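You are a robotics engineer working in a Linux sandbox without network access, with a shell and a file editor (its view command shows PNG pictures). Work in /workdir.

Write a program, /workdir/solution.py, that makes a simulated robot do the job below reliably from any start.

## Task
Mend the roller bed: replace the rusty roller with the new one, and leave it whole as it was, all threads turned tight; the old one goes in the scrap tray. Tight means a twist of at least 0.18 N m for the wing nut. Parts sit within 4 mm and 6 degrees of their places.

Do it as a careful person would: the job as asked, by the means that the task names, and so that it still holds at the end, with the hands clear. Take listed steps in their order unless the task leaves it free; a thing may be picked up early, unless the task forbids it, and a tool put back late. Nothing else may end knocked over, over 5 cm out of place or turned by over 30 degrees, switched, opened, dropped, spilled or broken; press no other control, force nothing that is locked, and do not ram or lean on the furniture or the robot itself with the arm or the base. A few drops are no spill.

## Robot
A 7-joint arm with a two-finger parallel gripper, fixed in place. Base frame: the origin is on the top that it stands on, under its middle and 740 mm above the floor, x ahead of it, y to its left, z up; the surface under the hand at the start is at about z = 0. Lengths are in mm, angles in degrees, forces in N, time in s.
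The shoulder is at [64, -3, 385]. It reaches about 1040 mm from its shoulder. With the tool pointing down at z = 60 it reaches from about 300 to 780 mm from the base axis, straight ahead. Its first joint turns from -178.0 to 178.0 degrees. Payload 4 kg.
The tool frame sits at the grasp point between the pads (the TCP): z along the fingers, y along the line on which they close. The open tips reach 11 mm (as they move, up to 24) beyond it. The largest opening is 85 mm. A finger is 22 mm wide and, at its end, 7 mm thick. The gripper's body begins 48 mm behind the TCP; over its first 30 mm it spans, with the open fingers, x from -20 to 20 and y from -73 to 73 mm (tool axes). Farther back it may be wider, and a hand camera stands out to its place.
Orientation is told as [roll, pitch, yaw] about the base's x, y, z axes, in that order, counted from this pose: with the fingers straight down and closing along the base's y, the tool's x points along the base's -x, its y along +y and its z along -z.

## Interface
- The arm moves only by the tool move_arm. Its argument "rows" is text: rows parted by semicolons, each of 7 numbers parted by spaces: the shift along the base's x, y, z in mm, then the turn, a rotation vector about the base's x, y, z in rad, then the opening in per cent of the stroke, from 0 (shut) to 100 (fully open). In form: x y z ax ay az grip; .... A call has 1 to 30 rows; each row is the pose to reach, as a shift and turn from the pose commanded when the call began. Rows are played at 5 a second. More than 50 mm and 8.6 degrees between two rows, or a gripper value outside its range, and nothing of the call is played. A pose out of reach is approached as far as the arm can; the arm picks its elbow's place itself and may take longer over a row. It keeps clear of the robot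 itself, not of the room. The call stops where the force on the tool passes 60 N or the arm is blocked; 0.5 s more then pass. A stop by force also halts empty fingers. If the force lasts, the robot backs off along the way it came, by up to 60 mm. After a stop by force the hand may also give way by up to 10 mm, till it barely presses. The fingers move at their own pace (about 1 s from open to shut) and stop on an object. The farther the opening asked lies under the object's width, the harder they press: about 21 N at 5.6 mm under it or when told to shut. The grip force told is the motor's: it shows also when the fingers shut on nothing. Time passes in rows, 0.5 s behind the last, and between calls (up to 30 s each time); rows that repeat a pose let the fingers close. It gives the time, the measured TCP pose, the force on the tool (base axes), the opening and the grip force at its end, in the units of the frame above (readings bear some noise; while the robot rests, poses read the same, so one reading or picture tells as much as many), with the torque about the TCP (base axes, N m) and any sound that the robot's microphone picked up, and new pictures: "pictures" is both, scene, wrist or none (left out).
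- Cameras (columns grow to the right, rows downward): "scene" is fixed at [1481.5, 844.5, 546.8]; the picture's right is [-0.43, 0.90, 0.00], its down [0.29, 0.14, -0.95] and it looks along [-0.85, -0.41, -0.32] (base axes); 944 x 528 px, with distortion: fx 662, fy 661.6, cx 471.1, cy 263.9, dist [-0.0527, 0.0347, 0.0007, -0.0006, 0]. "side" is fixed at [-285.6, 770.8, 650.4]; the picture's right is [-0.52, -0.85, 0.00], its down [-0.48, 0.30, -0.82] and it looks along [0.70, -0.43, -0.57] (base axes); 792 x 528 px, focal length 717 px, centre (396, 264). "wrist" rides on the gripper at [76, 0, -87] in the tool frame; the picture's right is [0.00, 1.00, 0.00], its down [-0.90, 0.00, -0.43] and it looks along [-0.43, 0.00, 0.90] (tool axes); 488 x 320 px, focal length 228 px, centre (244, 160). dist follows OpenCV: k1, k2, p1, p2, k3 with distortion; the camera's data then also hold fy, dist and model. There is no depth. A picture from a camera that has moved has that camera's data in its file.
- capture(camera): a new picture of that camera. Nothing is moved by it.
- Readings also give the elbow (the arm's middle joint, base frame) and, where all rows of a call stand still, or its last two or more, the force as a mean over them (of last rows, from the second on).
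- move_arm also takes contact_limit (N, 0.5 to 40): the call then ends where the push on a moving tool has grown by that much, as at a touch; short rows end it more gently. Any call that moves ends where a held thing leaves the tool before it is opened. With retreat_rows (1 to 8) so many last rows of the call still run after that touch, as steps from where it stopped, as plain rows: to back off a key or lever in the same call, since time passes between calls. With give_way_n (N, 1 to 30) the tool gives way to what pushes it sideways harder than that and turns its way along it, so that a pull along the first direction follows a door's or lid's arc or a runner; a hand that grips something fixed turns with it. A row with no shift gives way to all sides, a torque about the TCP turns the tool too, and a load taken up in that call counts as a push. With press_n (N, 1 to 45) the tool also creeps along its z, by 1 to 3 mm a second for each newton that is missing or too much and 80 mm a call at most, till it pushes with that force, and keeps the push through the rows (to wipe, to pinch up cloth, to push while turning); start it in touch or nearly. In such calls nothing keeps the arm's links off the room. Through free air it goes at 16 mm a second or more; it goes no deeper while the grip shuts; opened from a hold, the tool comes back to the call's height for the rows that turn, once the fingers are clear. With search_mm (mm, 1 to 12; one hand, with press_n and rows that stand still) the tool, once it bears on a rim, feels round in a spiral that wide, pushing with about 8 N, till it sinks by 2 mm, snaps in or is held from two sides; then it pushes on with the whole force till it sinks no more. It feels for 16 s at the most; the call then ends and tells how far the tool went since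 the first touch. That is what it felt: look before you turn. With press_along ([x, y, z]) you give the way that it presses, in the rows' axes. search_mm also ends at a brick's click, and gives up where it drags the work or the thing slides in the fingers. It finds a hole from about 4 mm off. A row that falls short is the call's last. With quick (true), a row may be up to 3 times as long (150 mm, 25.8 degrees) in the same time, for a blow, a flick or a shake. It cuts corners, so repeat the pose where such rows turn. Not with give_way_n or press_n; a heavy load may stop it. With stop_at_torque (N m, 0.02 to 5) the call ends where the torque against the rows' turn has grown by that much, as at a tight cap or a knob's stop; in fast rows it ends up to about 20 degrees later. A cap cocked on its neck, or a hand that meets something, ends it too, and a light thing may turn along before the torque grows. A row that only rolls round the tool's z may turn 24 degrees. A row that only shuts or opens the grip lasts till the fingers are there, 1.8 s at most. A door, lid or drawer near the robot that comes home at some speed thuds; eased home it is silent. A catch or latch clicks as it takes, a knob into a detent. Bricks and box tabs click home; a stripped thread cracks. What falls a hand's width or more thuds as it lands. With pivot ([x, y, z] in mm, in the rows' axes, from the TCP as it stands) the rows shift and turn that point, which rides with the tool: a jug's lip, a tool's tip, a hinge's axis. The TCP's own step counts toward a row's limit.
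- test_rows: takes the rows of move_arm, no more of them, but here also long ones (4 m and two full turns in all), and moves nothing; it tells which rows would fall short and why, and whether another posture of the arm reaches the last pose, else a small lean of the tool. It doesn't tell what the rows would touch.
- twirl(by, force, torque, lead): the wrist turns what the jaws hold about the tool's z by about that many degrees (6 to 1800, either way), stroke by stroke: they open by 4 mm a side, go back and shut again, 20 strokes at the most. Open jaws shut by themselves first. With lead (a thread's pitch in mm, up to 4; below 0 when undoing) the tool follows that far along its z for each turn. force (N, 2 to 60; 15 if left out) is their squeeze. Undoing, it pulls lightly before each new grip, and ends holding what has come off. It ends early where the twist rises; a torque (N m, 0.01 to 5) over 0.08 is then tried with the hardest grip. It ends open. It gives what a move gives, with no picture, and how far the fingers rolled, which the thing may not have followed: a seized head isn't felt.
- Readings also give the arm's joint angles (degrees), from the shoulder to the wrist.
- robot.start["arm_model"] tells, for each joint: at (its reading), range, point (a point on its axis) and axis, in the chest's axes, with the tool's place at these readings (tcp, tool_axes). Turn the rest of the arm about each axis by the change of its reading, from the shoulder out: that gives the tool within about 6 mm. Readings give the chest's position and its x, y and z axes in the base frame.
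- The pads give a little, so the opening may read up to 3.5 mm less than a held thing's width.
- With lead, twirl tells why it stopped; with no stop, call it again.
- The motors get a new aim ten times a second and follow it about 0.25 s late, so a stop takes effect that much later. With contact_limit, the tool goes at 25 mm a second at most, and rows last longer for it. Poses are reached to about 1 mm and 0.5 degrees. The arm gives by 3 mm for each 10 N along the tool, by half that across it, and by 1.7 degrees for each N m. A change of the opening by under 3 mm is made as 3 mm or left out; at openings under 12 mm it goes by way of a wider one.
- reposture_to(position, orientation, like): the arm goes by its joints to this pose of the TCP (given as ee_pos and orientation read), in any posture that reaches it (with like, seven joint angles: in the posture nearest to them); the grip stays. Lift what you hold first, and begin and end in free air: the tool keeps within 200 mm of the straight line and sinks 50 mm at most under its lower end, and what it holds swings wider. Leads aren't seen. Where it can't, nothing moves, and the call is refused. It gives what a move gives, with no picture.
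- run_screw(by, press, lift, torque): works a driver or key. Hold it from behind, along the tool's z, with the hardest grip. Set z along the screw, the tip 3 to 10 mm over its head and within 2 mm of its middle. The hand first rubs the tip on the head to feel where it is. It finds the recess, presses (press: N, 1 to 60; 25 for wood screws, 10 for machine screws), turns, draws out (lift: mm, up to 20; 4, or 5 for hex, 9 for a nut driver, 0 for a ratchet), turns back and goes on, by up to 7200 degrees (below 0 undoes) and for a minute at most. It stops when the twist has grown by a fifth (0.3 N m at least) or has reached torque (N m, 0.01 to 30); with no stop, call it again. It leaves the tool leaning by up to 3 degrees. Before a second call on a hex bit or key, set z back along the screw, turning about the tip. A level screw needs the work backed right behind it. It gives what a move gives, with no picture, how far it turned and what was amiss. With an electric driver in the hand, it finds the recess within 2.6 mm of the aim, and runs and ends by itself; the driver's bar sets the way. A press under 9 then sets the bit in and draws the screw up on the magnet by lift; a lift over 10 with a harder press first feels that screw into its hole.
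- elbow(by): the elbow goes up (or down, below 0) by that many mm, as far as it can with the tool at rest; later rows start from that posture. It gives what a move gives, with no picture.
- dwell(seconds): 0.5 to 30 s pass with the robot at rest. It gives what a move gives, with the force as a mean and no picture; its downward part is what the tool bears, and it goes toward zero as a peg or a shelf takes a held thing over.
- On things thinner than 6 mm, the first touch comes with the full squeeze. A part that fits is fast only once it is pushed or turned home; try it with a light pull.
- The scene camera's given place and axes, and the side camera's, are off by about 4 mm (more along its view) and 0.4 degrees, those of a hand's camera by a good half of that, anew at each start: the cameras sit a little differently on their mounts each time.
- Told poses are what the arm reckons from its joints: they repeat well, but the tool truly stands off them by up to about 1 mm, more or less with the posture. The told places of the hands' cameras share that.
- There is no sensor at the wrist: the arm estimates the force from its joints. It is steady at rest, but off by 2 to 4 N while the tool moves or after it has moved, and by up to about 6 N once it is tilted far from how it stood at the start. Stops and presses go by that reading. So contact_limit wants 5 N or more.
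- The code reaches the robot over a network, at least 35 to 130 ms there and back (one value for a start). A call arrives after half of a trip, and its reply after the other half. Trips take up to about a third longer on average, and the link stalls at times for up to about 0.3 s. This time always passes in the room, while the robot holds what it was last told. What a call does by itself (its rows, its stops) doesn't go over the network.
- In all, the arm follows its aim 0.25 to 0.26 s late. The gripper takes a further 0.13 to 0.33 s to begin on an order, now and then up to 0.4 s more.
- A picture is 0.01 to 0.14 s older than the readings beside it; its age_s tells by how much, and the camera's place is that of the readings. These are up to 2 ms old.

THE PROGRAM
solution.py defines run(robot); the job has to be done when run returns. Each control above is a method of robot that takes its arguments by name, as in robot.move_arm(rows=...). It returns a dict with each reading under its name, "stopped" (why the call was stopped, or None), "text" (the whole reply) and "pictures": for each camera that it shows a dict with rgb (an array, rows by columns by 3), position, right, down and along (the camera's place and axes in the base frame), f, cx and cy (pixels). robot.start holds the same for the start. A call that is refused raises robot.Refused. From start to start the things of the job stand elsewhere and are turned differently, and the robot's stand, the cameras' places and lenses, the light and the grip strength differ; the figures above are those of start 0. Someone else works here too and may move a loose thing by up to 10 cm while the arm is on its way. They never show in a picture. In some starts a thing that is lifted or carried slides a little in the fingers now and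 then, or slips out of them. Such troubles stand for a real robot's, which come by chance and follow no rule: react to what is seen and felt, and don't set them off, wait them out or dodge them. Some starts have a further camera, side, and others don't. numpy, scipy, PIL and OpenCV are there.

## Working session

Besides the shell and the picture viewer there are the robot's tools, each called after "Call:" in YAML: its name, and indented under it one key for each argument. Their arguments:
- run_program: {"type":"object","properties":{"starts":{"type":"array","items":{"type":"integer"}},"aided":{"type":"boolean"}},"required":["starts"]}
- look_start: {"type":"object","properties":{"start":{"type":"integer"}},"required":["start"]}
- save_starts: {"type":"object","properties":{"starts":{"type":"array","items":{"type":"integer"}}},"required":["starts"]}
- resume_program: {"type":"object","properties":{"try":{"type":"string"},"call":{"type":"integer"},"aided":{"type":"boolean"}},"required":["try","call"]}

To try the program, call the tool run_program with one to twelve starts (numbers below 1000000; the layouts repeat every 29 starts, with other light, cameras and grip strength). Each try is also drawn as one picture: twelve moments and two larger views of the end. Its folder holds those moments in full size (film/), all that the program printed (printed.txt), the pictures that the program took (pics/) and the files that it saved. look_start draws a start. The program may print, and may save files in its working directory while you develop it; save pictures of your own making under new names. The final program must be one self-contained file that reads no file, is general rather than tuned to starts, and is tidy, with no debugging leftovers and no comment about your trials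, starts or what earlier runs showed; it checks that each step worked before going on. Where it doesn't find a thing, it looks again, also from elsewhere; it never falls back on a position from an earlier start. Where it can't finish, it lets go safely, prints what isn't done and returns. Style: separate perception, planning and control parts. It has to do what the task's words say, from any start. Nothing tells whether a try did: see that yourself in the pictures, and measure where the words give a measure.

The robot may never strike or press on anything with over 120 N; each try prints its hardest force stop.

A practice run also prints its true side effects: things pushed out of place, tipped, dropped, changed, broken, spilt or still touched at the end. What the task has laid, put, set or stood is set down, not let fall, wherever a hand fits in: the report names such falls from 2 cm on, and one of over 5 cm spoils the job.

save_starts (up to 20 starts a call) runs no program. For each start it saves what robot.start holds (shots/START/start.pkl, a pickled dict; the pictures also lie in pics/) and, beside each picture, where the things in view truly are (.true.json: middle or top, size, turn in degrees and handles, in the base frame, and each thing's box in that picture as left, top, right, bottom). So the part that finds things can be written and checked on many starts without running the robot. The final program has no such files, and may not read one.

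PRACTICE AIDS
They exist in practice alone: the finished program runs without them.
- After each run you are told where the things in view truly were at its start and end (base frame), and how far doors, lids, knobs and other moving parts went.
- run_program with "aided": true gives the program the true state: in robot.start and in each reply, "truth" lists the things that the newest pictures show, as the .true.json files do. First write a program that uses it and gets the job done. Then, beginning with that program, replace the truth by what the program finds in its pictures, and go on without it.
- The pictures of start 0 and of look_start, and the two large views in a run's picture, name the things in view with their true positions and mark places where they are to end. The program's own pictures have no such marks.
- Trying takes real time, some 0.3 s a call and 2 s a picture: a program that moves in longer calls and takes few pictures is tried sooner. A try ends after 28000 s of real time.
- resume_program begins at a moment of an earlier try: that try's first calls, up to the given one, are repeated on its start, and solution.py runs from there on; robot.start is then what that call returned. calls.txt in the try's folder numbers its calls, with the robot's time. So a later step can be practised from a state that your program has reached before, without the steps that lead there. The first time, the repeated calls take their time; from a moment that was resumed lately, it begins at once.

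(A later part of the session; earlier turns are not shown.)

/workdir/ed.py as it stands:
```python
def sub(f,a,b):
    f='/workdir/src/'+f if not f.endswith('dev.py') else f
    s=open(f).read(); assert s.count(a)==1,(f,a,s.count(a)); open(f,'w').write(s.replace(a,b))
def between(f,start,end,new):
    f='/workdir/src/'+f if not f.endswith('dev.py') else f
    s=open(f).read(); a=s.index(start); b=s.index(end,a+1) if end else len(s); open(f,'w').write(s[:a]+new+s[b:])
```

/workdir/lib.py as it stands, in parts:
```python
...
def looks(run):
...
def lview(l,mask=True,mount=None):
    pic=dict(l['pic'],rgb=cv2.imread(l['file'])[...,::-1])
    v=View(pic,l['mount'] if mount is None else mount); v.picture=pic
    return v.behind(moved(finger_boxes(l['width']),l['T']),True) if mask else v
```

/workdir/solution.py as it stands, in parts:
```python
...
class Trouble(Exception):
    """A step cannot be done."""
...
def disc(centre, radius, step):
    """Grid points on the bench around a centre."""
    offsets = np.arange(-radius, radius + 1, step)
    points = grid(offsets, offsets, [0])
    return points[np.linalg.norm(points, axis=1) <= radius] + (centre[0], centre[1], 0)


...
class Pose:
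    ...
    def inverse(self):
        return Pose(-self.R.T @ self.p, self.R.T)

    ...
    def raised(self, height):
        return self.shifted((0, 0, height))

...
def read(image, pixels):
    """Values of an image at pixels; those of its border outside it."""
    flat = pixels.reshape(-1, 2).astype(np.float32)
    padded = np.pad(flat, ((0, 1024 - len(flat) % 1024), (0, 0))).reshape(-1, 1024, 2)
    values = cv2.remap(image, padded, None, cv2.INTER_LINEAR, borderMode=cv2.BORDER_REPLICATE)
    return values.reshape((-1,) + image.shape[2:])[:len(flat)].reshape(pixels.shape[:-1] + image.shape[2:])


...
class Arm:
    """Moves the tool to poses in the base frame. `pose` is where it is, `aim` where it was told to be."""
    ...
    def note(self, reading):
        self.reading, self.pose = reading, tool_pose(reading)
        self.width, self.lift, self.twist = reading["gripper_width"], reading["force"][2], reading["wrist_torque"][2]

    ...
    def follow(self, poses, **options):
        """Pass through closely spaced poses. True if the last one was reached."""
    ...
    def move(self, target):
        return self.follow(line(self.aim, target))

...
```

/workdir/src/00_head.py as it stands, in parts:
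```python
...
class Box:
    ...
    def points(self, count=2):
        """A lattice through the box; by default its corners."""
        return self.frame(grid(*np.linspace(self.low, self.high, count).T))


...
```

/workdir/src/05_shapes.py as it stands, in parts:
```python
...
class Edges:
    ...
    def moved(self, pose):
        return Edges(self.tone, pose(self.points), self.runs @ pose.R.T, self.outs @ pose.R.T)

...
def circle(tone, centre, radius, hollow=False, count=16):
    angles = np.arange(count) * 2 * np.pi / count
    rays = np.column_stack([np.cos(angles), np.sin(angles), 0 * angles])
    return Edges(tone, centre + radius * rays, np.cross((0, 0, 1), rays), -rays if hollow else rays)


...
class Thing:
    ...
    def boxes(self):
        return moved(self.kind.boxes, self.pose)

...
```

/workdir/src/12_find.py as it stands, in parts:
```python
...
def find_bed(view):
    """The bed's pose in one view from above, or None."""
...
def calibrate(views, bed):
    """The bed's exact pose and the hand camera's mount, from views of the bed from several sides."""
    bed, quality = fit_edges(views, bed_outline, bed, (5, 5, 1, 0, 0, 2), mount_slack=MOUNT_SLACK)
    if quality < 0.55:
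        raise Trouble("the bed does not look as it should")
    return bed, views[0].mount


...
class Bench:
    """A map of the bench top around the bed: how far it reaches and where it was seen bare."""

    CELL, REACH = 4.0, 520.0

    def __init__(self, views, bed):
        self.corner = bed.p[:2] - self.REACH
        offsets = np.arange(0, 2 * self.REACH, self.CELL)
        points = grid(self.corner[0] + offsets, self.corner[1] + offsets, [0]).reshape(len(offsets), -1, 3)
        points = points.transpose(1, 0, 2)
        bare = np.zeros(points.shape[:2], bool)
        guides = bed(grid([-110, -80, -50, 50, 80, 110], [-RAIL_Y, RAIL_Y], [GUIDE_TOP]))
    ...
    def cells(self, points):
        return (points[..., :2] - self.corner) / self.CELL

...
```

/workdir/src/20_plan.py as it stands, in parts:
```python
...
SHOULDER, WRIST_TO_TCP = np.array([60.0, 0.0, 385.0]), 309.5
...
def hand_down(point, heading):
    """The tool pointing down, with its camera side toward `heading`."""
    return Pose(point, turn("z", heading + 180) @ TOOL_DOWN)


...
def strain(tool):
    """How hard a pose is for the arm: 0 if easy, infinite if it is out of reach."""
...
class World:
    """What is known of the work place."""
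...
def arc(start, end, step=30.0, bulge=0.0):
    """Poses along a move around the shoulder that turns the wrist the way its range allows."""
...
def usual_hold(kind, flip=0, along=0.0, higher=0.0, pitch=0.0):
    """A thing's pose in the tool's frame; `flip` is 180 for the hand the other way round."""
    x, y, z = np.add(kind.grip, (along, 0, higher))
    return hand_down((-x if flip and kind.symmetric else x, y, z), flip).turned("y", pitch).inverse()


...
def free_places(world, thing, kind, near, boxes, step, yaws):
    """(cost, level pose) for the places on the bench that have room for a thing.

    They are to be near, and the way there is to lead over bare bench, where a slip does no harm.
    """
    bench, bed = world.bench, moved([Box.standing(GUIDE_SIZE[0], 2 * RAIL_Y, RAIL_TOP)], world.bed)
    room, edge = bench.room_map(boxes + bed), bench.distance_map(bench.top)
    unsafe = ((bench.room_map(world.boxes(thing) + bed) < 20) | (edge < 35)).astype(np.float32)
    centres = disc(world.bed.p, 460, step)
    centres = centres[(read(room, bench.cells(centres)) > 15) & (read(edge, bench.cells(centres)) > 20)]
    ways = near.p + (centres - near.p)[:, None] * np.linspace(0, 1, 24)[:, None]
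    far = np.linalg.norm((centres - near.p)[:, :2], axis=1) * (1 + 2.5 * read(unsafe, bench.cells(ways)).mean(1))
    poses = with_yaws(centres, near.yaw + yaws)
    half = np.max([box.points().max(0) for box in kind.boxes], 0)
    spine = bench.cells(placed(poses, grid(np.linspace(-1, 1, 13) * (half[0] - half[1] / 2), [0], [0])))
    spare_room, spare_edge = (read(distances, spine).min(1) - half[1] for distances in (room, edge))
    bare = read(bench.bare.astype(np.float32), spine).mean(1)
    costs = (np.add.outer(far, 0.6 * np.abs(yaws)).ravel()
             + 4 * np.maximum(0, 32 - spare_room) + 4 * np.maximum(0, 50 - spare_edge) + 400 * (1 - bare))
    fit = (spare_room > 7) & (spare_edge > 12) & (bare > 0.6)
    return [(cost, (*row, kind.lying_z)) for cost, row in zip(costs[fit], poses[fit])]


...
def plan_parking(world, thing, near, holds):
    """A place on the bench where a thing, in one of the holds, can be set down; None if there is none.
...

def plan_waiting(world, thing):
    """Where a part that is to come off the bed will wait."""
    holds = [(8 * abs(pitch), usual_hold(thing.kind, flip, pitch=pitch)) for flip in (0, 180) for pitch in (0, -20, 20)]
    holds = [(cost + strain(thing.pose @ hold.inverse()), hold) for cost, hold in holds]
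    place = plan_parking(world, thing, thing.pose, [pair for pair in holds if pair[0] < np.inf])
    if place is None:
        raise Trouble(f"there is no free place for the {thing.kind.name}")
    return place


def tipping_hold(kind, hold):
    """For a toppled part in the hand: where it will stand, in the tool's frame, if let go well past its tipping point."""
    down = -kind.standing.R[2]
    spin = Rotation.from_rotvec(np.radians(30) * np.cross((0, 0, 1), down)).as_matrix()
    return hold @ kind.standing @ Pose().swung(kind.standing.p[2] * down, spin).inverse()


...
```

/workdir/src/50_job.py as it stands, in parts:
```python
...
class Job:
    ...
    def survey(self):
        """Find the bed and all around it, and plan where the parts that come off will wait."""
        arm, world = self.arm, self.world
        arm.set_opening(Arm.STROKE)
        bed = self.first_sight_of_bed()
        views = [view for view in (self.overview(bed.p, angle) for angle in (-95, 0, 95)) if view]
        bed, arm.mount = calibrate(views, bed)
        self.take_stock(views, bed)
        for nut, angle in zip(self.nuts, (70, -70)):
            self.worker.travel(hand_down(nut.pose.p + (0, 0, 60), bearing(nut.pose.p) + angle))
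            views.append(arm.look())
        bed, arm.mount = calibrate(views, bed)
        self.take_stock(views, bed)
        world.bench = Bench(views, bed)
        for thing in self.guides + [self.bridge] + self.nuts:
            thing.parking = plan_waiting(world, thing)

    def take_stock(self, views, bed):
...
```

View /workdir/runs/026_start10/film.png

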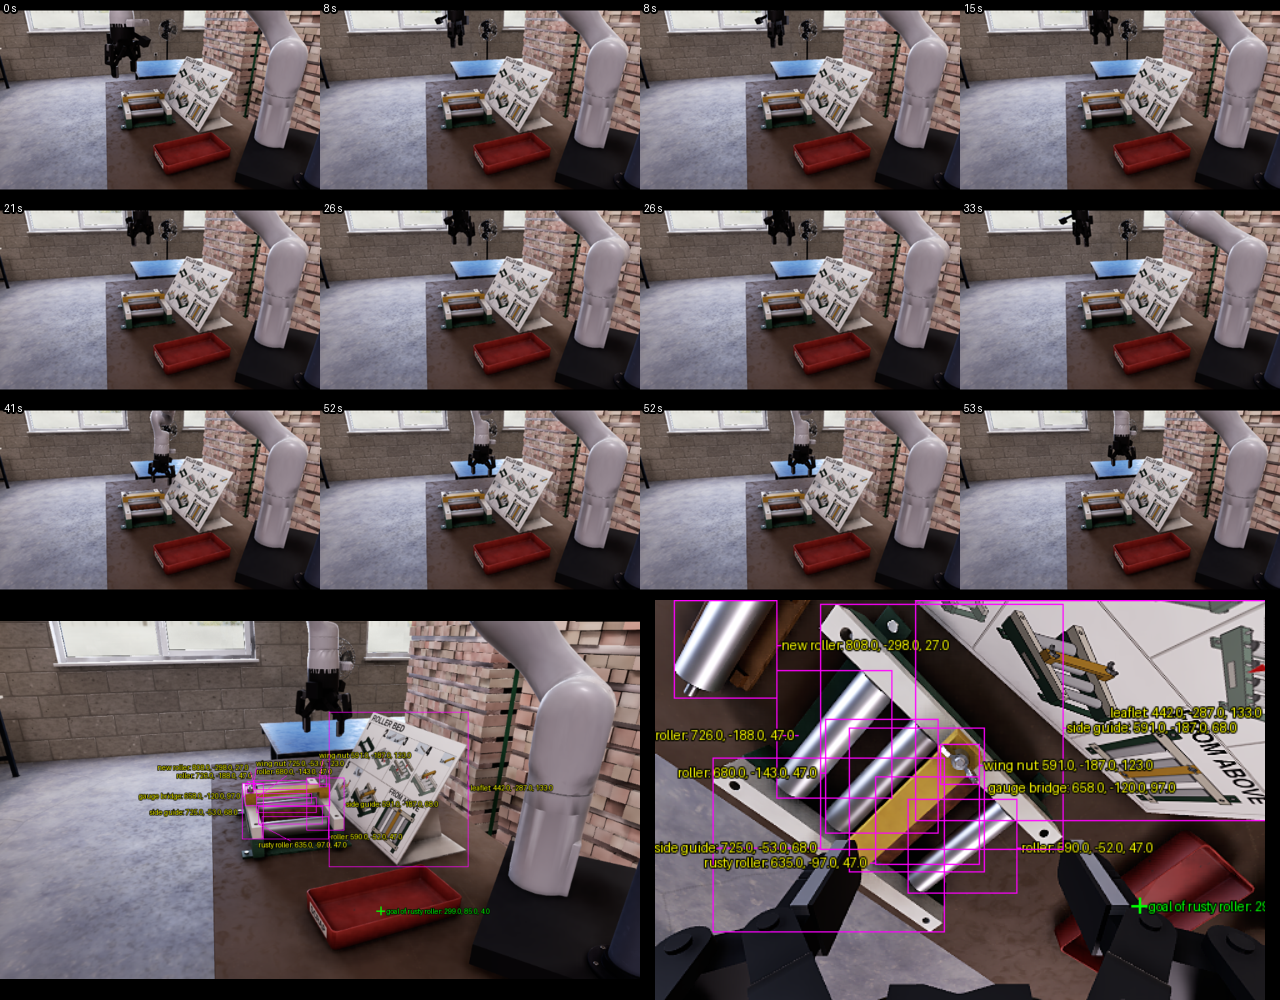

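```bash
cd /workdir && cat logs.py; cat lib.py | head -80; python3 - <<'E'
import re
prev=None
for l in open('runs/026_start7/all.txt'):
    n=int(l.split()[0][1:])
    j=re.findall(r'\[([^\]]*)\]',l)
    J=[float(x) for x in j[-1].split()] if len(j[-1].split())==7 else None
    if J and n<325 and (prev is None or abs(J[2]-prev[2])>6):
        print(l[:75], J); prev=J
E
grep -n "#47[0-4] " runs/026_start8/all.txt | cut -c1-260; grep -n "#46[4-9] " runs/026_start8/all.txt | cut -c1-260
```

```text
import re,numpy as np,glob
def calls(run):
    R=[]
    for l in open(glob.glob('/workdir/runs/%s*'%run)[0]+'/all.txt'):
        a=[np.array(x.replace(',',' ').split(),float) for x in re.findall(r'\[([^\]]*)\]',l)]
        if len(a)<7: continue
        R.append(dict(n=int(l.split()[0][1:]),t=float(l.split()[1][1:]),p=a[0],o=a[1],aim=a[2],F=a[4],T=a[5],j=a[6],w=float(re.search(r' w (\S+)',l)[1]),stop=l.split(']')[-1].strip()))
    return R
import glob,pickle,numpy as np,cv2,time,util,mont
exec(''.join(open(f).read() for f in sorted(glob.glob('/workdir/src/*.py'))),globals())
def surveys():
    for f in sorted(glob.glob('/workdir/runs/01[34]_start*/survey.pkl')):
        yield int(f.split('start')[1].split('/')[0]),pickle.load(open(f,'rb'))
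def tr(T,name): return [t for t in T if t['name']==name]
def draw(view,pose,outline,k=2,col=(0,0,255),im=None):
    if im is None: im=cv2.resize(np.asarray(view.picture['rgb'])[...,::-1].copy(),None,fx=k,fy=k,interpolation=cv2.INTER_CUBIC)
    for e in outline(pose.local(view.camera.p)):
        for u in view.project(pose(e.points)):
            cv2.circle(im,tuple(np.round(((u+.5)*k-.5)*16).astype(int).tolist()),12,col,-1,cv2.LINE_AA,4)
    return im
def sview(d,mount=np.zeros(6)):
    T=tool_pose(d['reading'])
    return View(d['pic'],mount).behind(moved(finger_boxes(d['reading']['gripper_width']),T),True)
import os
def fitted():
    if os.path.exists('/workdir/v/fitted.pkl'): F=pickle.load(open('/workdir/v/fitted.pkl','rb'))
    else: F={}
    for i,S in surveys():
        if i not in F:
            vs=[sview(d) for d in S['data']]
            r1,q1=fit_edges(vs[:1],bed_outline,spot_bed(vs[:1])[0],(10,10,0,0,0,5))
            p,q=fit_edges(vs,bed_outline,r1,(5,5,1,.2,.2,2),mount_slack=(2.5,2.5,2.5,.3,.3,.3))
            F[i]=(p.p,p.R,vs[0].mount); pickle.dump(F,open('/workdir/v/fitted.pkl','wb'))
        T=util.load(i)[1]+[t for d in S['data'] for t in d['truth']]; p=Pose(*F[i][:2])
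        if p.local(tr(T,'rusty roller')[0]['centre'])[0]<0: p=p@Pose.flat(0,0,180)
        yield i,S,[sview(d,F[i][2]) for d in S['data']],p,T
def looks(run):
    d=glob.glob('/workdir/runs/%s*'%run)[0]
    L=pickle.load(open(d+'/looks.pkl','rb'))
    F=sorted(glob.glob(d+'/pics/*_wrist.png'),key=lambda f:int(os.path.basename(f).split('_')[0]))
    F=[f for f in F if not os.path.basename(f).startswith('000')]
    F=F[len(F)-len(L):] if len(F)>len(L) else F
    for l,f in zip(L,F):
        l['file']=f; l['T']=Pose(*l['tool'])
    return {l['n']:l for l in L}
def lview(l,mask=True,mount=None):
    pic=dict(l['pic'],rgb=cv2.imread(l['file'])[...,::-1])
    v=View(pic,l['mount'] if mount is None else mount); v.picture=pic
    return v.behind(moved(finger_boxes(l['width']),l['T']),True) if mask else v
#0 t0.0 [438.1 321.1 384.8][180.   -0.1 180. ] aim None F [0.0, 0.0, 0.0] T [36.0, 27.0, -7.0, 75.0, 3.0, 78.0, 137.0]
#3 t7.9 [581.    1.9 369.6][-179.8    0.1   15.7] aim [438.1 321.1 370. ][1 [19.0, 33.0, 34.0, 73.0, -18.0, 80.0, 30.0]
#7 t14.3 [587.1 -48.9 370.2][-179.9    0.2 -100.2] aim [582.5 -44.1 370. ][ [25.0, 40.0, 61.0, 71.0, -35.0, 87.0, -69.0]
#10 t19.3 [587.3 -50.  370.2][179.7   0.1  -5.3] aim [587.1 -49.1 370. ][-1 [16.0, 35.0, 39.0, 71.0, -21.0, 82.0, 16.0]
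#13 t24.5 [587.2 -49.3 370.1][179.9   0.2  89.9] aim [587.2 -49.5 370. ][17 [4.0, 32.0, 16.0, 70.0, -8.0, 79.0, 102.0]
#18 t40.2 [ 520.5 -116.2  172.3][179.9   0.  -84.3] aim [654.2  18.1 172.9] [19.0, 49.0, 55.0, 100.0, -48.0, 57.0, -29.0]
#22 t57.9 [654.3  18.2 182.5][179.8   0.    1.8] aim [ 520.3 -116.4  183.7] [19.0, 54.0, 36.0, 71.0, -31.0, 64.0, 20.0]
#25 t61.5 [654.   18.2 183.6][-179.8   -0.2  -45. ] aim [654.2  18.1 183.6] [23.0, 56.0, 46.0, 72.0, -40.0, 68.0, -21.0]
#28 t68.9 [653.6  18.6 139.2][179.9  -0.1  92. ] aim [654.1  18.1 138.7][18 [8.0, 54.0, 12.0, 73.0, -12.0, 55.0, 99.0]
#30 t73.8 [654.   18.4 138.9][-179.9   -0.1  -88.5] aim [654.1  18.1 139.2] [28.0, 65.0, 60.0, 74.0, -56.0, 71.0, -56.0]
#33 t79.0 [653.5  18.6 139.9][179.8  -0.1  91.8] aim [654.1  18.1 139.2][18 [-23.0, 68.0, -59.0, 71.0, 57.0, 70.0, 56.0]
#35 t83.3 [654.6  18.4 140.2][-179.9   -0.   -88.2] aim [654.1  18.1 139.8] [29.0, 66.0, 61.0, 74.0, -57.0, 72.0, -55.0]
#38 t88.6 [653.5  18.7 140.8][179.8  -0.3  92.3] aim [654.1  18.1 139.8][18 [-23.0, 68.0, -59.0, 71.0, 57.0, 70.0, 56.0]
#40 t92.9 [654.2  18.7 140.7][-179.9   -0.1  -88.1] aim [654.1  18.1 140.4] [29.0, 66.0, 60.0, 74.0, -56.0, 72.0, -55.0]
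#43 t98.0 [653.7  18.4 141.2][-180.    -0.1   92. ] aim [654.1  18.1 140.4] [-23.0, 68.0, -59.0, 71.0, 57.0, 71.0, 56.0]
#45 t102.3 [654.   17.8 140.8][180.   -0.1 -88.4] aim [654.1  18.1 141.1][1 [29.0, 66.0, 61.0, 74.0, -57.0, 72.0, -56.0]
#48 t107.6 [653.6  18.8 141.6][-180.    -0.1   92.1] aim [654.1  18.1 141.1 [-23.0, 68.0, -59.0, 71.0, 57.0, 71.0, 56.0]
#50 t111.8 [654.1  18.9 142. ][-179.9    0.1  -88.5] aim [654.1  18.1 141.7 [29.0, 66.0, 60.0, 74.0, -57.0, 72.0, -56.0]
#53 t117.2 [653.6  18.7 142.1][180.   -0.2  92.1] aim [654.1  18.1 141.7][1 [-23.0, 68.0, -59.0, 71.0, 57.0, 71.0, 56.0]
#55 t121.4 [654.4  18.3 143.1][179.9   0.1 -88.5] aim [654.1  18.1 142.3][1 [28.0, 66.0, 61.0, 73.0, -56.0, 72.0, -56.0]
#58 t126.6 [653.6  18.4 142.2][179.8   0.   91.8] aim [654.1  18.1 142.3][1 [-23.0, 68.0, -59.0, 71.0, 57.0, 70.0, 56.0]
#60 t131.2 [654.4  18.8 142.7][180.    0.1 -88.3] aim [654.1  18.1 142.9][1 [28.0, 65.0, 60.0, 73.0, -56.0, 72.0, -55.0]
#63 t136.6 [653.7  18.4 143.2][179.9  -0.3  92.2] aim [654.1  18.1 142.9][1 [-23.0, 68.0, -59.0, 71.0, 57.0, 71.0, 57.0]
#67 t143.4 [654.3  17.4 143. ][180.   -0.1 -88.1] aim [654.1  18.1 143.6][1 [28.0, 65.0, 60.0, 73.0, -56.0, 72.0, -55.0]
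#70 t149.4 [653.6  18.1 143.4][179.8  -0.2  91.9] aim [654.1  18.1 143.6][1 [-23.0, 68.0, -59.0, 71.0, 57.0, 71.0, 56.0]
#74 t156.8 [654.8  18.3 144.9][-179.8    0.   -88.4] aim [654.1  18.1 144.2 [29.0, 65.0, 61.0, 73.0, -57.0, 72.0, -56.0]
#77 t162.0 [653.7  18.6 144.8][179.9  -0.2  92.2] aim [654.1  18.1 144.2][1 [-23.0, 68.0, -59.0, 71.0, 57.0, 71.0, 57.0]
#81 t168.2 [654.3  18.3 144.7][179.8  -0.1 -88.3] aim [654.1  18.1 144.8][1 [28.0, 65.0, 61.0, 73.0, -56.0, 72.0, -56.0]
#84 t173.4 [653.7  18.6 145. ][180.   -0.2  92.1] aim [654.1  18.1 144.8][1 [-23.0, 68.0, -59.0, 71.0, 57.0, 71.0, 56.0]
#88 t179.2 [654.4  18.1 145.3][-179.8   -0.1  -88. ] aim [654.1  18.1 145.4 [29.0, 65.0, 61.0, 74.0, -56.0, 72.0, -55.0]
#91 t184.6 [653.6  18.5 145.8][179.9   0.   92.2] aim [654.1  18.1 145.4][1 [-23.0, 68.0, -60.0, 71.0, 57.0, 71.0, 56.0]
#95 t190.4 [653.7  18.7 146.1][179.9  -0.1 -88.2] aim [654.1  18.1 146.1][1 [29.0, 65.0, 61.0, 73.0, -56.0, 72.0, -56.0]
#98 t195.8 [654.   18.4 146. ][179.9  -0.1  91.9] aim [654.1  18.1 145.7][1 [-23.0, 67.0, -59.0, 71.0, 57.0, 71.0, 56.0]
#101 t200.8 [671.3  98.6 164.2][180.    0.   15.4] aim [654.1  18.1 165. ][ [-9.0, 63.0, -45.0, 63.0, 42.0, 69.0, -18.0]
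#113 t217.3 [ 519.8 -116.6  183.6][179.9   0.1 -45.2] aim [ 519.9 -116.5  1 [-36.0, 43.0, -34.0, 98.0, 30.0, 49.0, -57.0]
#116 t224.3 [ 519.4 -115.8  138.7][179.9  -0.1  76.3] aim [ 519.9 -116.4  1 [-47.0, 58.0, -58.0, 99.0, 58.0, 58.0, 43.0]
#118 t228.9 [ 520.2 -116.6  138.2][-179.8    0.  -104.1] aim [ 519.9 -116.4 [15.0, 50.0, 48.0, 102.0, -47.0, 50.0, -49.0]
#121 t234.1 [ 519.5 -115.6  139.8][179.8   0.   76.4] aim [ 519.9 -116.4  1 [-42.0, 53.0, -47.0, 99.0, 49.0, 51.0, 50.0]
#123 t238.5 [ 520.5 -116.   139.8][-179.8    0.1 -104.3] aim [ 519.9 -116.4 [17.0, 51.0, 51.0, 102.0, -50.0, 52.0, -48.0]
#126 t243.7 [ 519.3 -115.9  140.2][179.8  -0.1  76.1] aim [ 519.9 -116.4  1 [-44.0, 54.0, -50.0, 99.0, 51.0, 52.0, 48.0]
#128 t247.9 [ 520.5 -116.7  140.9][-179.8    0.1 -104.4] aim [ 519.9 -116.4 [17.0, 52.0, 52.0, 102.0, -51.0, 54.0, -47.0]
#131 t253.1 [ 519.1 -115.9  141.1][179.8   0.   76.2] aim [ 519.9 -116.4  1 [-45.0, 55.0, -52.0, 99.0, 52.0, 54.0, 47.0]
#133 t257.4 [ 520.4 -116.3  140.9][ 179.8   -0.1 -104.2] aim [ 519.9 -116.4 [17.0, 51.0, 51.0, 101.0, -50.0, 53.0, -48.0]
#136 t262.6 [ 519.7 -115.1  141.3][179.9  -0.3  76.3] aim [ 519.9 -116.4  1 [-43.0, 53.0, -49.0, 99.0, 50.0, 52.0, 50.0]
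#138 t267.5 [ 519.6 -116.4  141.4][-180.     0.1 -104.3] aim [ 519.9 -116.4 [15.0, 50.0, 48.0, 102.0, -47.0, 51.0, -50.0]
#141 t272.8 [ 519.4 -115.9  142.1][-180.    -0.1   76.4] aim [ 519.9 -116.4 [-45.0, 55.0, -53.0, 99.0, 53.0, 55.0, 47.0]
#143 t277.0 [ 519.8 -116.1  142.6][-179.7    0.2 -104.4] aim [ 519.9 -116.4 [16.0, 50.0, 50.0, 102.0, -49.0, 52.0, -48.0]
#146 t282.1 [ 519.2 -116.   142.4][179.8  -0.1  76.2] aim [ 519.9 -116.4  1 [-43.0, 52.0, -47.0, 99.0, 48.0, 51.0, 50.0]
#148 t286.4 [ 519.8 -116.2  142.2][ 179.7    0.1 -104.1] aim [ 519.9 -116.4 [17.0, 52.0, 53.0, 101.0, -51.0, 54.0, -47.0]
#151 t291.6 [ 519.5 -115.7  143.2][179.9  -0.2  76.5] aim [ 519.9 -116.4  1 [-45.0, 55.0, -53.0, 99.0, 53.0, 55.0, 47.0]
#155 t298.2 [ 519.8 -117.4  143.5][-180.     0.1 -103.8] aim [ 519.9 -116.4 [18.0, 52.0, 54.0, 101.0, -52.0, 55.0, -45.0]
#158 t303.4 [ 519.6 -115.3  143.8][179.9  -0.4  76.3] aim [ 519.9 -116.4  1 [-43.0, 52.0, -48.0, 99.0, 48.0, 51.0, 51.0]
#162 t310.6 [ 520.5 -115.8  143.7][-179.8    0.  -104.5] aim [ 519.9 -116.4 [17.0, 51.0, 51.0, 102.0, -49.0, 53.0, -48.0]
#165 t315.6 [ 519.3 -116.   144.8][179.9  -0.1  76.4] aim [ 519.9 -116.4  1 [-43.0, 53.0, -49.0, 99.0, 50.0, 52.0, 49.0]
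#169 t321.5 [ 520.1 -115.6  144.3][ 179.8    0.  -104.2] aim [ 519.9 -116.4 [19.0, 53.0, 56.0, 101.0, -53.0, 56.0, -46.0]
#172 t326.7 [ 519.4 -115.6  145. ][179.9  -0.2  76.4] aim [ 519.9 -116.4  1 [-44.0, 54.0, -50.0, 99.0, 51.0, 53.0, 49.0]
#176 t332.9 [ 519.8 -116.5  144.9][ 179.9    0.  -104.1] aim [ 519.9 -116.4 [17.0, 51.0, 51.0, 101.0, -49.0, 53.0, -48.0]
#179 t338.1 [ 519.2 -115.6  145.7][179.8  -0.1  76.1] aim [ 519.9 -116.4  1 [-46.0, 56.0, -55.0, 99.0, 55.0, 56.0, 46.0]
#183 t344.2 [ 520.2 -116.2  146.1][-179.8    0.  -104. ] aim [ 519.9 -116.4 [18.0, 51.0, 53.0, 102.0, -50.0, 54.0, -47.0]
#186 t349.4 [ 519.4 -116.3  146.6][179.9  -0.2  75.9] aim [ 519.9 -116.4  1 [-44.0, 53.0, -51.0, 99.0, 50.0, 53.0, 48.0]
#189 t353.1 [ 437.9 -101.5  164.3][179.8   0.1  45.2] aim [ 519.9 -116.4  1 [-45.0, 41.0, -44.0, 115.0, 43.0, 42.0, 19.0]
#190 t354.4 [ 438.8 -100.8   70.8][179.9   0.1  45.3] aim [ 438.8 -101.2  1 [-37.0, 51.0, -31.0, 117.0, 57.0, 29.0, 8.0]
#198 t364.7 [ 438.2 -102.   159.7][179.8   0.1  65.4] aim [ 438.4 -101.2    [-48.0, 44.0, -49.0, 115.0, 49.0, 44.0, 35.0]
#199 t366.6 [597.7 -37.4 159.1][180.    0.2  45.3] aim [ 438.4 -101.3  159. [-27.0, 54.0, -42.0, 84.0, 41.0, 58.0, 19.0]
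#206 t378.9 [ 653.7 -362.   165.6][180.    0.    7.4] aim [598.3 -37.8 165. [-40.0, 71.0, -35.0, 34.0, 33.0, 80.0, 28.0]
#216 t395.1 [653.9  17.4 129.5][-179.9   -0.3  -44.9] aim [ 654.5 -362.4  1 [-9.0, 57.0, -22.0, 72.0, 23.0, 55.0, -62.0]
#223 t408.4 [438.1  82.5 163.9][179.9  -0.1  45. ] aim [654.1  18.1 163.7][ [-19.0, 41.0, -45.0, 116.0, 45.0, 42.0, -10.0]
#224 t409.6 [437.5  83.   74.6][179.9  -0.1  44.9] aim [438.   82.8 163.7][ [-10.0, 50.0, -33.0, 118.0, 58.0, 29.0, -22.0]
#227 t413.8 [438.4  83.2  31.2][180.   -0.1  45.4] aim [438.1  83.   69.7][ [-6.0, 55.0, -26.0, 117.0, 65.0, 23.0, -27.0]
#231 t417.9 [437.4  82.7  76.1][-179.7   -0.5   45.4] aim [437.9  82.7  76. [-11.0, 50.0, -33.0, 118.0, 57.0, 29.0, -20.0]
#232 t419.2 [437.8  83.  129.8][-179.7   -0.5   45.4] aim [437.9  82.7  76. [-16.0, 44.0, -40.0, 117.0, 49.0, 36.0, -12.0]
#233 t422.4 [ 520.6 -116.9  129.6][-179.9    0.2  -45.2] aim [437.9  82.8 1 [-28.0, 46.0, -22.0, 100.0, 24.0, 40.0, -52.0]
#244 t438.9 [ 447.3 -180.4   33.9][179.8  -0.2 -44.7] aim [ 446.9 -180.2    [-34.0, 53.0, -12.0, 110.0, 32.0, 20.0, -49.0]
#249 t445.0 [ 446.7 -179.7  123.2][-179.9   -0.3  -44.8] aim [ 446.8 -180.1 [-39.0, 42.0, -20.0, 110.0, 26.0, 32.0, -43.0]
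#250 t448.2 [567.7 -23.6 122.3][180.    0.1  45.3] aim [ 446.8 -180.   122. [-27.0, 56.0, -42.0, 92.0, 46.0, 51.0, 12.0]
#259 t461.7 [318.9 145.7 113.4][-179.9    0.6   54.4] aim [567.1 -23.7 112. [5.0, 40.0, -33.0, 133.0, 60.0, 24.0, -36.0]
#260 t462.7 [318.9 145.7  77.1][180.    0.4  54.3] aim [318.8 146.1 112.8][ [14.0, 44.0, -20.0, 134.0, 74.0, 15.0, -48.0]
#266 t470.2 [318.8 146.   78.2][-179.9   -0.3   54.1] aim [318.6 145.9  32. [40.0, 42.0, 14.0, 136.0, 109.0, -10.0, -84.0]
#269 t473.3 [318.9 146.2 102.1][-179.9   -0.4   54. ] aim [318.4 145.7  77. [47.0, 38.0, 25.0, 136.0, 118.0, -17.0, -92.0]
#270 t478.9 [ 739.  -223.1  101.2][177.4   0.   45. ] aim [318.4 145.8 101. [-7.0, 76.0, 45.0, 36.0, 136.0, -75.0, -104.0]
#283 t500.0 [ 683.8 -209.9  272.9][-174.7  -10.7  -45.5] aim [ 738.5 -223.5 [8.0, 57.0, 65.0, 66.0, 124.0, -74.0, -176.0]
#285 t501.8 [ 698.8 -215.7  273.2][-174.8  -10.8  -45.5] aim [ 683.8 -209.9 [8.0, 61.0, 72.0, 61.0, 118.0, -79.0, -176.0]
#288 t505.1 [ 699.1 -215.2  209.3][-173.9   -9.7  -51.7] aim [ 699.6 -215.  [11.0, 77.0, 94.0, 66.0, 94.0, -89.0, -175.0]
#291 t512.5 [ 737.2 -223.    80. ][177.1  -0.4  45.4] aim [ 737.1 -222.9  2 [-0.0, 88.0, 87.0, 39.0, 93.0, -87.0, -96.0]
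#301 t527.0 [566.6 -22.6 176.9][180.   -1.4  45.7] aim [ 738.6 -225.5  176. [37.0, 78.0, 95.0, 95.0, 102.0, -94.0, -76.0]
#305 t532.2 [567.2 -22.8  57.7][180.   -0.3  45.2] aim [566.8 -22.7  92.6][ [37.0, 88.0, 87.0, 96.0, 91.0, -87.0, -76.0]
#321 t551.4 [440.1  83.4 166.8][-179.8   -0.1   45.3] aim [440.1  82.9  65. [60.0, 77.0, 99.0, 118.0, 106.0, -92.0, -76.0]
#323 t557.6 [636.3  27.5 211.4][-179.8   -0.3  -37. ] aim [637.8  27.3 166. [34.0, 86.0, 112.0, 75.0, 88.0, -112.0, -175.0]
#324 t560.6 [437.1  83.6 211.6][-179.6   -0.1   45.1] aim [637.8  27.3 211. [61.0, 70.0, 101.0, 116.0, 112.0, -92.0, -78.0]
471:#470 t805.3 [166.1 399.6 145.3][180.   20.1 -14.8] aim [166.6 399.6 144.8][179.8  19.9   0.2] F [-1.6, -2.8, 4.2] T [0.51, 0.25, 0.29] w 16.1 [ 55.  40.  -7. 110. -24.  38. -56.] 
472:#471 t806.1 [166.1 399.6 145.3][179.9  20.1 -14.8] aim [166.6 399.6 144.7][179.8  19.9 -14.9] F [-1.3, -1.8, -2.4] T [0.57, 0.25, 0.29] w 16.1 [ 56.  40.  -7. 110. -24.  38. -56.] 
473:#472 t806.9 [166.1 399.7 145.3][179.8  20.  -15. ] aim [166.6 399.6 147.7][179.8  19.9 -14.9] F [-0.7, -0.1, -8.1] T [0.6, 0.24, 0.33] w 16.1 [ 56.  40.  -7. 110. -24.  38. -56.] 
474:#473 t807.6 [166.1 399.7 145.3][179.8  20.1 -15.1] aim [166.6 399.6 150.2][179.8  19.9 -14.9] F [-1.4, -2.7, 2.0] T [0.52, 0.24, 0.32] w 16.1 [ 56.  40.  -7. 110. -24.  38. -56.] 
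475:#474 t809.0 [166.6 399.  144.4][179.9  19.9 -14.8] aim [166.6 399.6 144.7][179.8  19.9 -14.9] F [1.9, -2.0, 0.5] T [0.58, 0.38, 0.22] w 49.9 [ 56.  40.  -7. 110. -24.  38. -56.] 
465:#464 t793.6 [106.7 392.  113.1][179.8  19.9 138. ] aim [106.3 392.  113.1][-180.    20.   137.9] F [2.8, -1.5, 0.2] T [0.27, 0.43, 0.02] w 16.4 [ 79.  49. -23. 103.  39.  54.  11.] 
466:#465 t794.9 [106.6 391.5 128.6][179.8  19.9 138. ] aim [106.3 392.  113.1][-180.    20.   137.9] F [0.4, -1.0, 0.2] T [0.11, 0.17, 0.08] w 16.4 [ 78.  48. -24. 103.  38.  56.  12.] 
467:#466 t795.9 [106.7 391.8 165.5][179.8  19.9 138. ] aim [106.3 392.  128.1][-180.    20.   137.9] F [-1.0, -1.8, 1.2] T [0.54, 0.09, 0.26] w 16.4 [ 77.  44. -26. 102.  35.  60.  15.] 
468:#467 t797.5 [165.7 399.3 165.5][179.6  19.6 165.9] aim [106.4 392.  165.4][180.   20.  137.9] F [0.2, -0.2, 1.9] T [0.14, 0.31, 0.23] w 16.4 [ 70.  41. -28. 110.  50.  52.  35.] 
469:#468 t799.3 [166.4 399.2 145.9][179.7  19.7 165.8] aim [166.3 399.1 165.4][179.8  19.9 165.9] F [2.1, 0.0, 3.3] T [0.17, 0.44, 0.19] w 16.1 [ 71.  43. -27. 110.  52.  50.  32.] stopped in row 1: the force on the tool changed by as much a
470:#469 t804.3 [166.1 399.5 145.3][-179.9   20.     0.1] aim [166.3 399.1 145.9][179.8  19.9 165.9] F [-2.1, -2.5, 5.4] T [0.4, -0.01, 0.34] w 16.1 [ 56.  42.  -8. 105. -18.  44. -49.] 
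```

```bash
cd /workdir
cat t10.py; cat > t20.py <<'E'
import sys
from lib import *
run=sys.argv[1]
L=looks(run); ns=sorted(L)
class FakeArm: pass
job=Job.__new__(Job); job.world=World(); job.overview=lambda *a:None
vs=[lview(L[n]) for n in ns[1:6]]
bed=find_bed(vs[1]); bed,m=calibrate(vs,bed)
job.take_stock(vs,bed); w=job.world; w.bench=Bench(vs,bed)
for t in job.guides+[job.bridge]+job.nuts:
    try: t.parking=plan_waiting(w,t)
    except Trouble as e: print(e)
b=w.bench; im=np.zeros(b.top.shape+(3,),np.uint8); im[b.top>0]=(60,60,60); im[b.bare]=(0,110,0)
im=cv2.resize(im,None,fx=3,fy=3,interpolation=cv2.INTER_NEAREST)
def dr(boxes,c):
    for x in boxes: cv2.polylines(im,[cv2.convexHull(np.round(b.cells(x.points())*3).astype(np.int32))],True,c,1)
dr(w.boxes(),(255,255,255))
for t in w.things:
    if t.parking: dr(moved(t.kind.boxes,t.parking),(0,255,255))
c=b.cells(SHOULDER)*3
for r in (262,720): cv2.circle(im,(int(c[0]),int(c[1])),int(r*3/4),(255,0,0))
cv2.imwrite('v/a.png',im[::-1])
E
python3 t20.py 026_start10
```

```text
from lib import *
import sys
np.set_printoptions(precision=0,suppress=True,linewidth=200)
class FakeBench(Bench):
    def __init__(s,bed):
        s.corner=bed.p[:2]-s.REACH; o=np.arange(0,2*s.REACH,s.CELL)
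        P=bed.local(grid(s.corner[0]+o,s.corner[1]+o,[0]).reshape(len(o),-1,3).transpose(1,0,2))
        s.bare=(P[...,1]>-200)&(P[...,1]<420)&(abs(P[...,0])<480); s.top=s.bare.astype(np.uint8)
def world_of(i):
    T=util.load(i)[1]
    if i+29<40: T+=util.load(i+29)[1]
    for k,S in SV.items():
        if k==i: T+=[t for d in S['data'] for t in d['truth']]
    b=tr(T,'gauge bridge')[0]; bed=Pose.flat(*b['centre'][:2],b['yaw']); t=tr(T,'bed scrap')[0]
    if bed.local(t['top'])[0]<0: bed=bed.turned('z',180)
    w=World(); w.bed=bed; w.bench=FakeBench(bed); w.fixed+=moved(FRAME_BOXES,bed)+moved(REST_BOXES,bed@Pose.flat(-235,20,90))
    for x in (-96,-32,96): w.fixed+=moved(ROLLER_BOXES,bed@Pose.flat(x,0,90,47))
    for l in tr(T,'leaflet')[:1]: w.fixed+=moved(LEAFLET_BOXES,Pose.flat(*l['centre'][:2],l['yaw'])@Pose((0,-96.5,0)))
    def seated(k,p): p=bed@p; return Thing(k,p,p)
    r=(tr(T,'new roller') or [dict(centre=bed((-235,20,27)),yaw=bed.yaw)])[0]
    w.things=[seated(GUIDE,Pose((0,y,54))) for y in(-95,95)]+[seated(BRIDGE,Pose.flat(0,0,90,82))]+[seated(NUT,Pose((0,y,112))) for y in(-95,95)]+[seated(RUSTY_ROLLER,Pose.flat(32,0,90,47)),Thing(NEW_ROLLER,Pose.flat(*r['centre'][:2],r['yaw']+90,r['centre'][2])),Thing(TRAY,Pose.flat(*t['top'][:2],t['yaw']+90))]
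    return w
SV=dict(surveys())
def plot(w,extra=[]):
    im=np.full((380,560,3),255,np.uint8); f=lambda P:((w.bed.local(P)[:,:2]*(1,-1)+(560,500))/2).astype(np.int32)
    cv2.line(im,(0,350),(560,350),(0,0,0))
    for b in w.boxes(): cv2.polylines(im,[cv2.convexHull(f(b.points()))],True,(120,120,120))
    for b in extra: cv2.polylines(im,[cv2.convexHull(f(b.points()))],True,(0,0,255))
    return im
if __name__=='__main__':
  ims=[]
  for i in range(29):
    w=world_of(i); t0=time.time()
    try:
        for th in w.things[:5]: th.parking=plan_waiting(w,th)
        t1=time.time()
        for th in w.things[:5]: th.pose=th.parking
        rusty,new,tray=w.things[5:]
        g=plan_grip(w,rusty,lambda h:plan_scrapping(w,rusty,h,tray)[0]); sp=plan_scrapping(w,rusty,g.hold,tray)[1]; rusty.pose=sp; st=sp@g.hold.inverse()
        g2=plan_grip(w,new,lambda h:plan_setting(w,new,h,rusty.seat)[0])
        lean=lambda t:round(np.degrees(np.arccos(min(1,-t.R[2,2]))))
        print(i,'scrap lean',lean(g.tool),lean(st),'drop',round(sp.p[2]-23),'| new lean',lean(g2.tool),g2.hold.p,g2.opening,round(hand_cost(g2.tool,g2.opening,w.obstacles(new))),plan_setting(w,new,g2.hold,rusty.seat)[0],round(t1-t0,1),round(time.time()-t1,1))
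        ims.append(plot(w,[b for th in w.things[:5] for b in th.boxes]+moved(finger_boxes(48)[1:],g2.tool)))
    except Exception as e: print(i,'FAIL',repr(e)); ims.append(plot(w))
  mont.mont(ims,6,330,'v/a.png',list(range(29)))
there is no free place for the bridge
```

View /workdir/v/a.png

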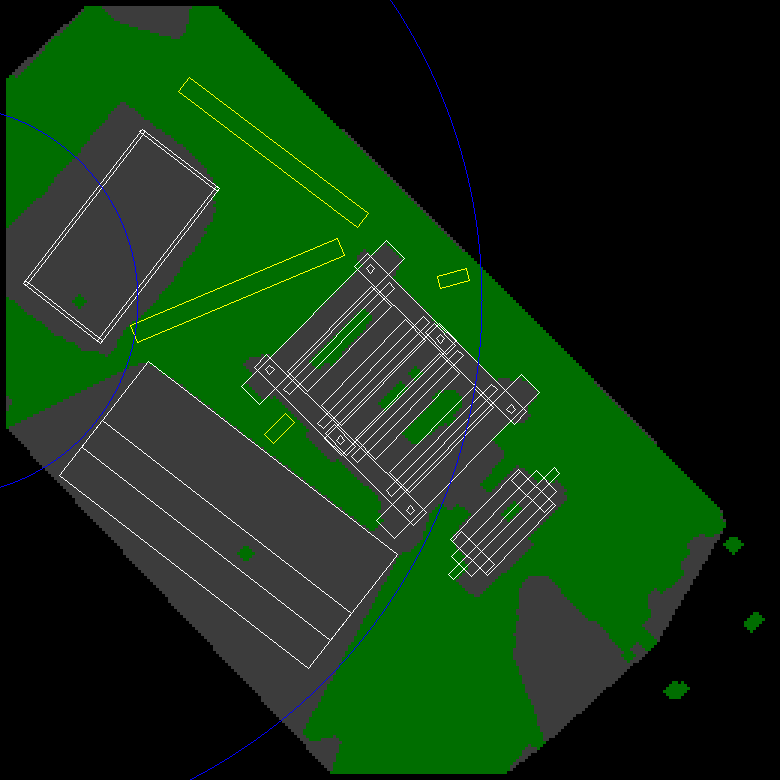

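```bash
cd /workdir && cat ed.py && python3 - <<'E'
from ed import *
between('20_plan.py','def plan_waiting(world, thing):','def tipping_hold','''def plan_waiting(world, bars, nuts):
    """Choose where the parts that are to come off the bed will wait; the long ones first, in an order that leaves room for all."""
    for order in itertools.permutations(bars):
        for thing in bars + nuts:
            thing.parking = None
        for thing in list(order) + nuts:
            holds = [(8 * abs(pitch), usual_hold(thing.kind, flip, pitch=pitch)) for flip in (0, 180) for pitch in (0, -20, 20)]
            holds = [(cost + strain(thing.pose @ hold.inverse()), hold) for cost, hold in holds]
            thing.parking = plan_parking(world, thing, thing.pose, [pair for pair in holds if pair[0] < np.inf])
            if thing.parking is None:
                break
        else:
            return
    raise Trouble("there is no room on the bench for the parts")


''')
sub('50_job.py','''        for thing in self.guides + [self.bridge] + self.nuts:
            thing.parking = plan_waiting(world, thing)
''','''        plan_waiting(world, self.guides + [self.bridge], self.nuts)
''')
sub('20_plan.py','disc(world.bed.p, 460, step)','disc(world.bed.p, bench.REACH - 40, step)')
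sub('12_find.py','CELL, REACH = 4.0, 520.0','CELL, REACH = 4.0, 560.0')
E
python3 - <<'E'
s=open('/workdir/t20.py').read()
s=s.replace('''for t in job.guides+[job.bridge]+job.nuts:
    try: t.parking=plan_waiting(w,t)
    except Trouble as e: print(e)''','''t0=time.time()
try: plan_waiting(w,job.guides+[job.bridge],job.nuts)
except Trouble as e: print(e)
print(time.time()-t0)''')
open('/workdir/t20.py','w').write(s)
s=open('/workdir/t10.py').read()
s=s.replace("for th in w.things[:5]: th.parking=plan_waiting(w,th)","plan_waiting(w,w.things[:3],w.things[3:5])")
open('/workdir/t10.py','w').write(s)
E
grep -n "plan_waiting" t1[1-9].py; python3 t20.py 026_start10
cat src/*.py > solution.py; cat >> solution.py <<'E'
np.set_printoptions(precision=1, suppress=True, linewidth=220)
def run(robot):
    arm=Arm(robot)
    def show(tag):
        r=arm.reading; print(tag,'t',r['t'],arm.pose.p,r['orientation'],np.round(r['joint angles']),r['elbow'],r['stopped'])
    show('start')
    arm.follow(arc(arm.aim,hand_down((450,0,330),180))); show('up')
    for like in ([0,20,0,100,0,60,0],):
        try:
            r=robot.reposture_to(position=list(arm.reading['ee_pos']),orientation=list(arm.reading['orientation']),like=like); arm.note(r); show('repost'); print(r['text'][-400:])
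        except robot.Refused as e: print('refused',e)
    arm.aim=arm.pose
    arm.move(arm.aim.raised(-20)); show('moved')
    r=robot.elbow(by=300); arm.note(r); show('elbow'); print(r['text'][-300:])
    arm.move(arm.aim.raised(-20)); show('moved')
    r=robot.elbow(by=300); arm.note(r); show('elbow'); print(r['text'][-300:])
E
```

```text
def sub(f,a,b):
    f='/workdir/src/'+f if not f.endswith('dev.py') else f
    s=open(f).read(); assert s.count(a)==1,(f,a,s.count(a)); open(f,'w').write(s.replace(a,b))
def between(f,start,end,new):
    f='/workdir/src/'+f if not f.endswith('dev.py') else f
    s=open(f).read(); a=s.index(start); b=s.index(end,a+1) if end else len(s); open(f,'w').write(s[:a]+new+s[b:])
t18.py:4:    for th in w.things[:5]: th.parking=plan_waiting(w,th)
t19.py:6:    for th in w.things[:5]: th.parking=plan_waiting(w,th)
2.436187982559204
```

Call:
resume_program:
  try: "026_start7"
  call: 269
  aided: true

```text
start 7: the program ran to its end; ended at 495 s after 6 calls; force stops 0; side effects: none; picture: runs/027_start7/film.png
truly, at the start (base frame, mm): roller middle [655.0, -117.0, 47.0], turned 135.0 degrees; roller middle [610.0, -72.0, 47.0], turned 135.0 degrees; new roller middle [737.0, -228.0, 27.0], turned 135.0 degrees; roller middle [519.0, 19.0, 47.0], turned 135.0 degrees; side guide middle [654.0, 18.0, 68.0], turned 135.0 degrees; side guide middle [520.0, -116.0, 68.0], turned 135.0 degrees; gauge bridge middle [587.0, -49.0, 97.0], turned 135.0 degrees; wing nut middle [654.0, 18.0, 123.0], turned 135.0 degrees; wing nut middle [520.0, -116.0, 123.0], turned 135.0 degrees; rusty roller middle [564.0, -27.0, 47.0], turned 135.0 degrees; bed scrap top [317.0, 143.0, 4.0], turned 144.0 degrees; scrap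 tray middle [317.0, 143.0, 20.0], turned 144.0 degrees
truly, at the end (base frame, mm): roller middle [655.0, -117.0, 47.0], turned 135.0 degrees; roller middle [610.0, -72.0, 47.0], turned 135.0 degrees; new roller middle [737.0, -228.0, 27.0], turned 135.0 degrees; roller middle [519.0, 19.0, 47.0], turned 135.0 degrees; side guide middle [439.0, 83.0, 14.0], turned -135.0 degrees; side guide middle [448.0, -181.0, 14.0], turned 135.0 degrees; gauge bridge middle [639.0, -366.0, 15.0], turned 97.0 degrees; wing nut middle [671.0, 98.0, 11.0], turned 172.0 degrees; wing nut middle [438.0, -101.0, 11.0], turned -137.0 degrees; rusty roller middle [318.0, 141.0, 23.0], turned 144.0 degrees; bed scrap top [317.0, 143.0, 4.0], turned 144.0 degrees; scrap tray middle [317.0, 143.0, 20.0], turned 144.0 degrees; leaflet middle [293.0, -245.0, 133.0], turned 138.0 degrees
start t 473.3 [318.9 146.2 102. ] [-0.1, 0.4, -126.0] [ 47.  38.  25. 136. 118. -17. -92.] [241.9, 189.1, 712.9] None
up t 477.8 [392.2  83.2 219.2] [0.0, 0.1, 114.1] [  58.   89.  124.  123.  111. -117. -175.] [295.9, 348.1, 389.0] None
repost t 490.8 [391.7  83.2 219.2] [-0.1, 0.2, 114.1] [ 45.  24.  41. 123. -24.  41. -54.] [188.9, 121.0, 767.0] None
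t: 490.8
ee_pos: [391.7, 83.2, 219.2]
orientation: [-0.1, 0.2, 114.1]
force: [-0.9, -1.6, -0.6]
wrist_torque: [0.23, -0.23, -0.06]
gripper_width: 52.1
grip_force: 0.1
joint angles: [45.4, 24.3, 41.3, 122.6, -24.2, 41.1, -53.8]
elbow: [188.9, 121.0, 767.0]
chest position: [0.1, 0.1, 384.8]
chest axes: [[1.0, 0.0, 0.0], [0.0, 1.0, 0.0], [0.0, 0.0, 1.0]]
moved t 491.6 [392.2  83.1 199.3] [0.0, 0.2, 114.1] [ 44.  27.  40. 124. -28.  38. -50.] [205.1, 130.8, 757.1] None
elbow t 492.8 [392.3  83.1 199.4] [-0.1, 0.2, 114.1] [ 38.  26.  32. 124. -22.  36. -56.] [207.9, 108.9, 762.9] None
ue: [-0.07, 0.01, 0.01]
gripper_width: 52.1
grip_force: 0.1
joint angles: [38.4, 25.5, 32.2, 123.7, -22.5, 36.3, -56.2]
elbow: [207.9, 108.9, 762.9]
out of reach, approached as far as the arm can: row 1
chest position: [0.1, 0.1, 384.8]
chest axes: [[1.0, 0.0, 0.0], [0.0, 1.0, 0.0], [0.0, 0.0, 1.0]]
moved t 493.6 [391.8  83.  179.5] [0.0, 0.2, 114.1] [ 36.  28.  30. 125. -25.  33. -54.] [226.1, 114.1, 754.9] None
elbow t 494.9 [392.3  83.2 179.5] [-0.1, 0.2, 114.1] [ 25.  26.  15. 124. -13.  30. -67.] [232.9, 74.9, 760.9] None
orque: [0.0, 0.0, -0.04]
gripper_width: 52.1
grip_force: 0.1
joint angles: [25.2, 26.5, 14.7, 124.4, -12.6, 30.3, -66.9]
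elbow: [232.9, 74.9, 760.9]
out of reach, approached as far as the arm can: row 1
chest position: [0.1, 0.1, 384.8]
chest axes: [[1.0, 0.0, 0.0], [0.0, 1.0, 0.0], [0.0, 0.0, 1.0]]
```

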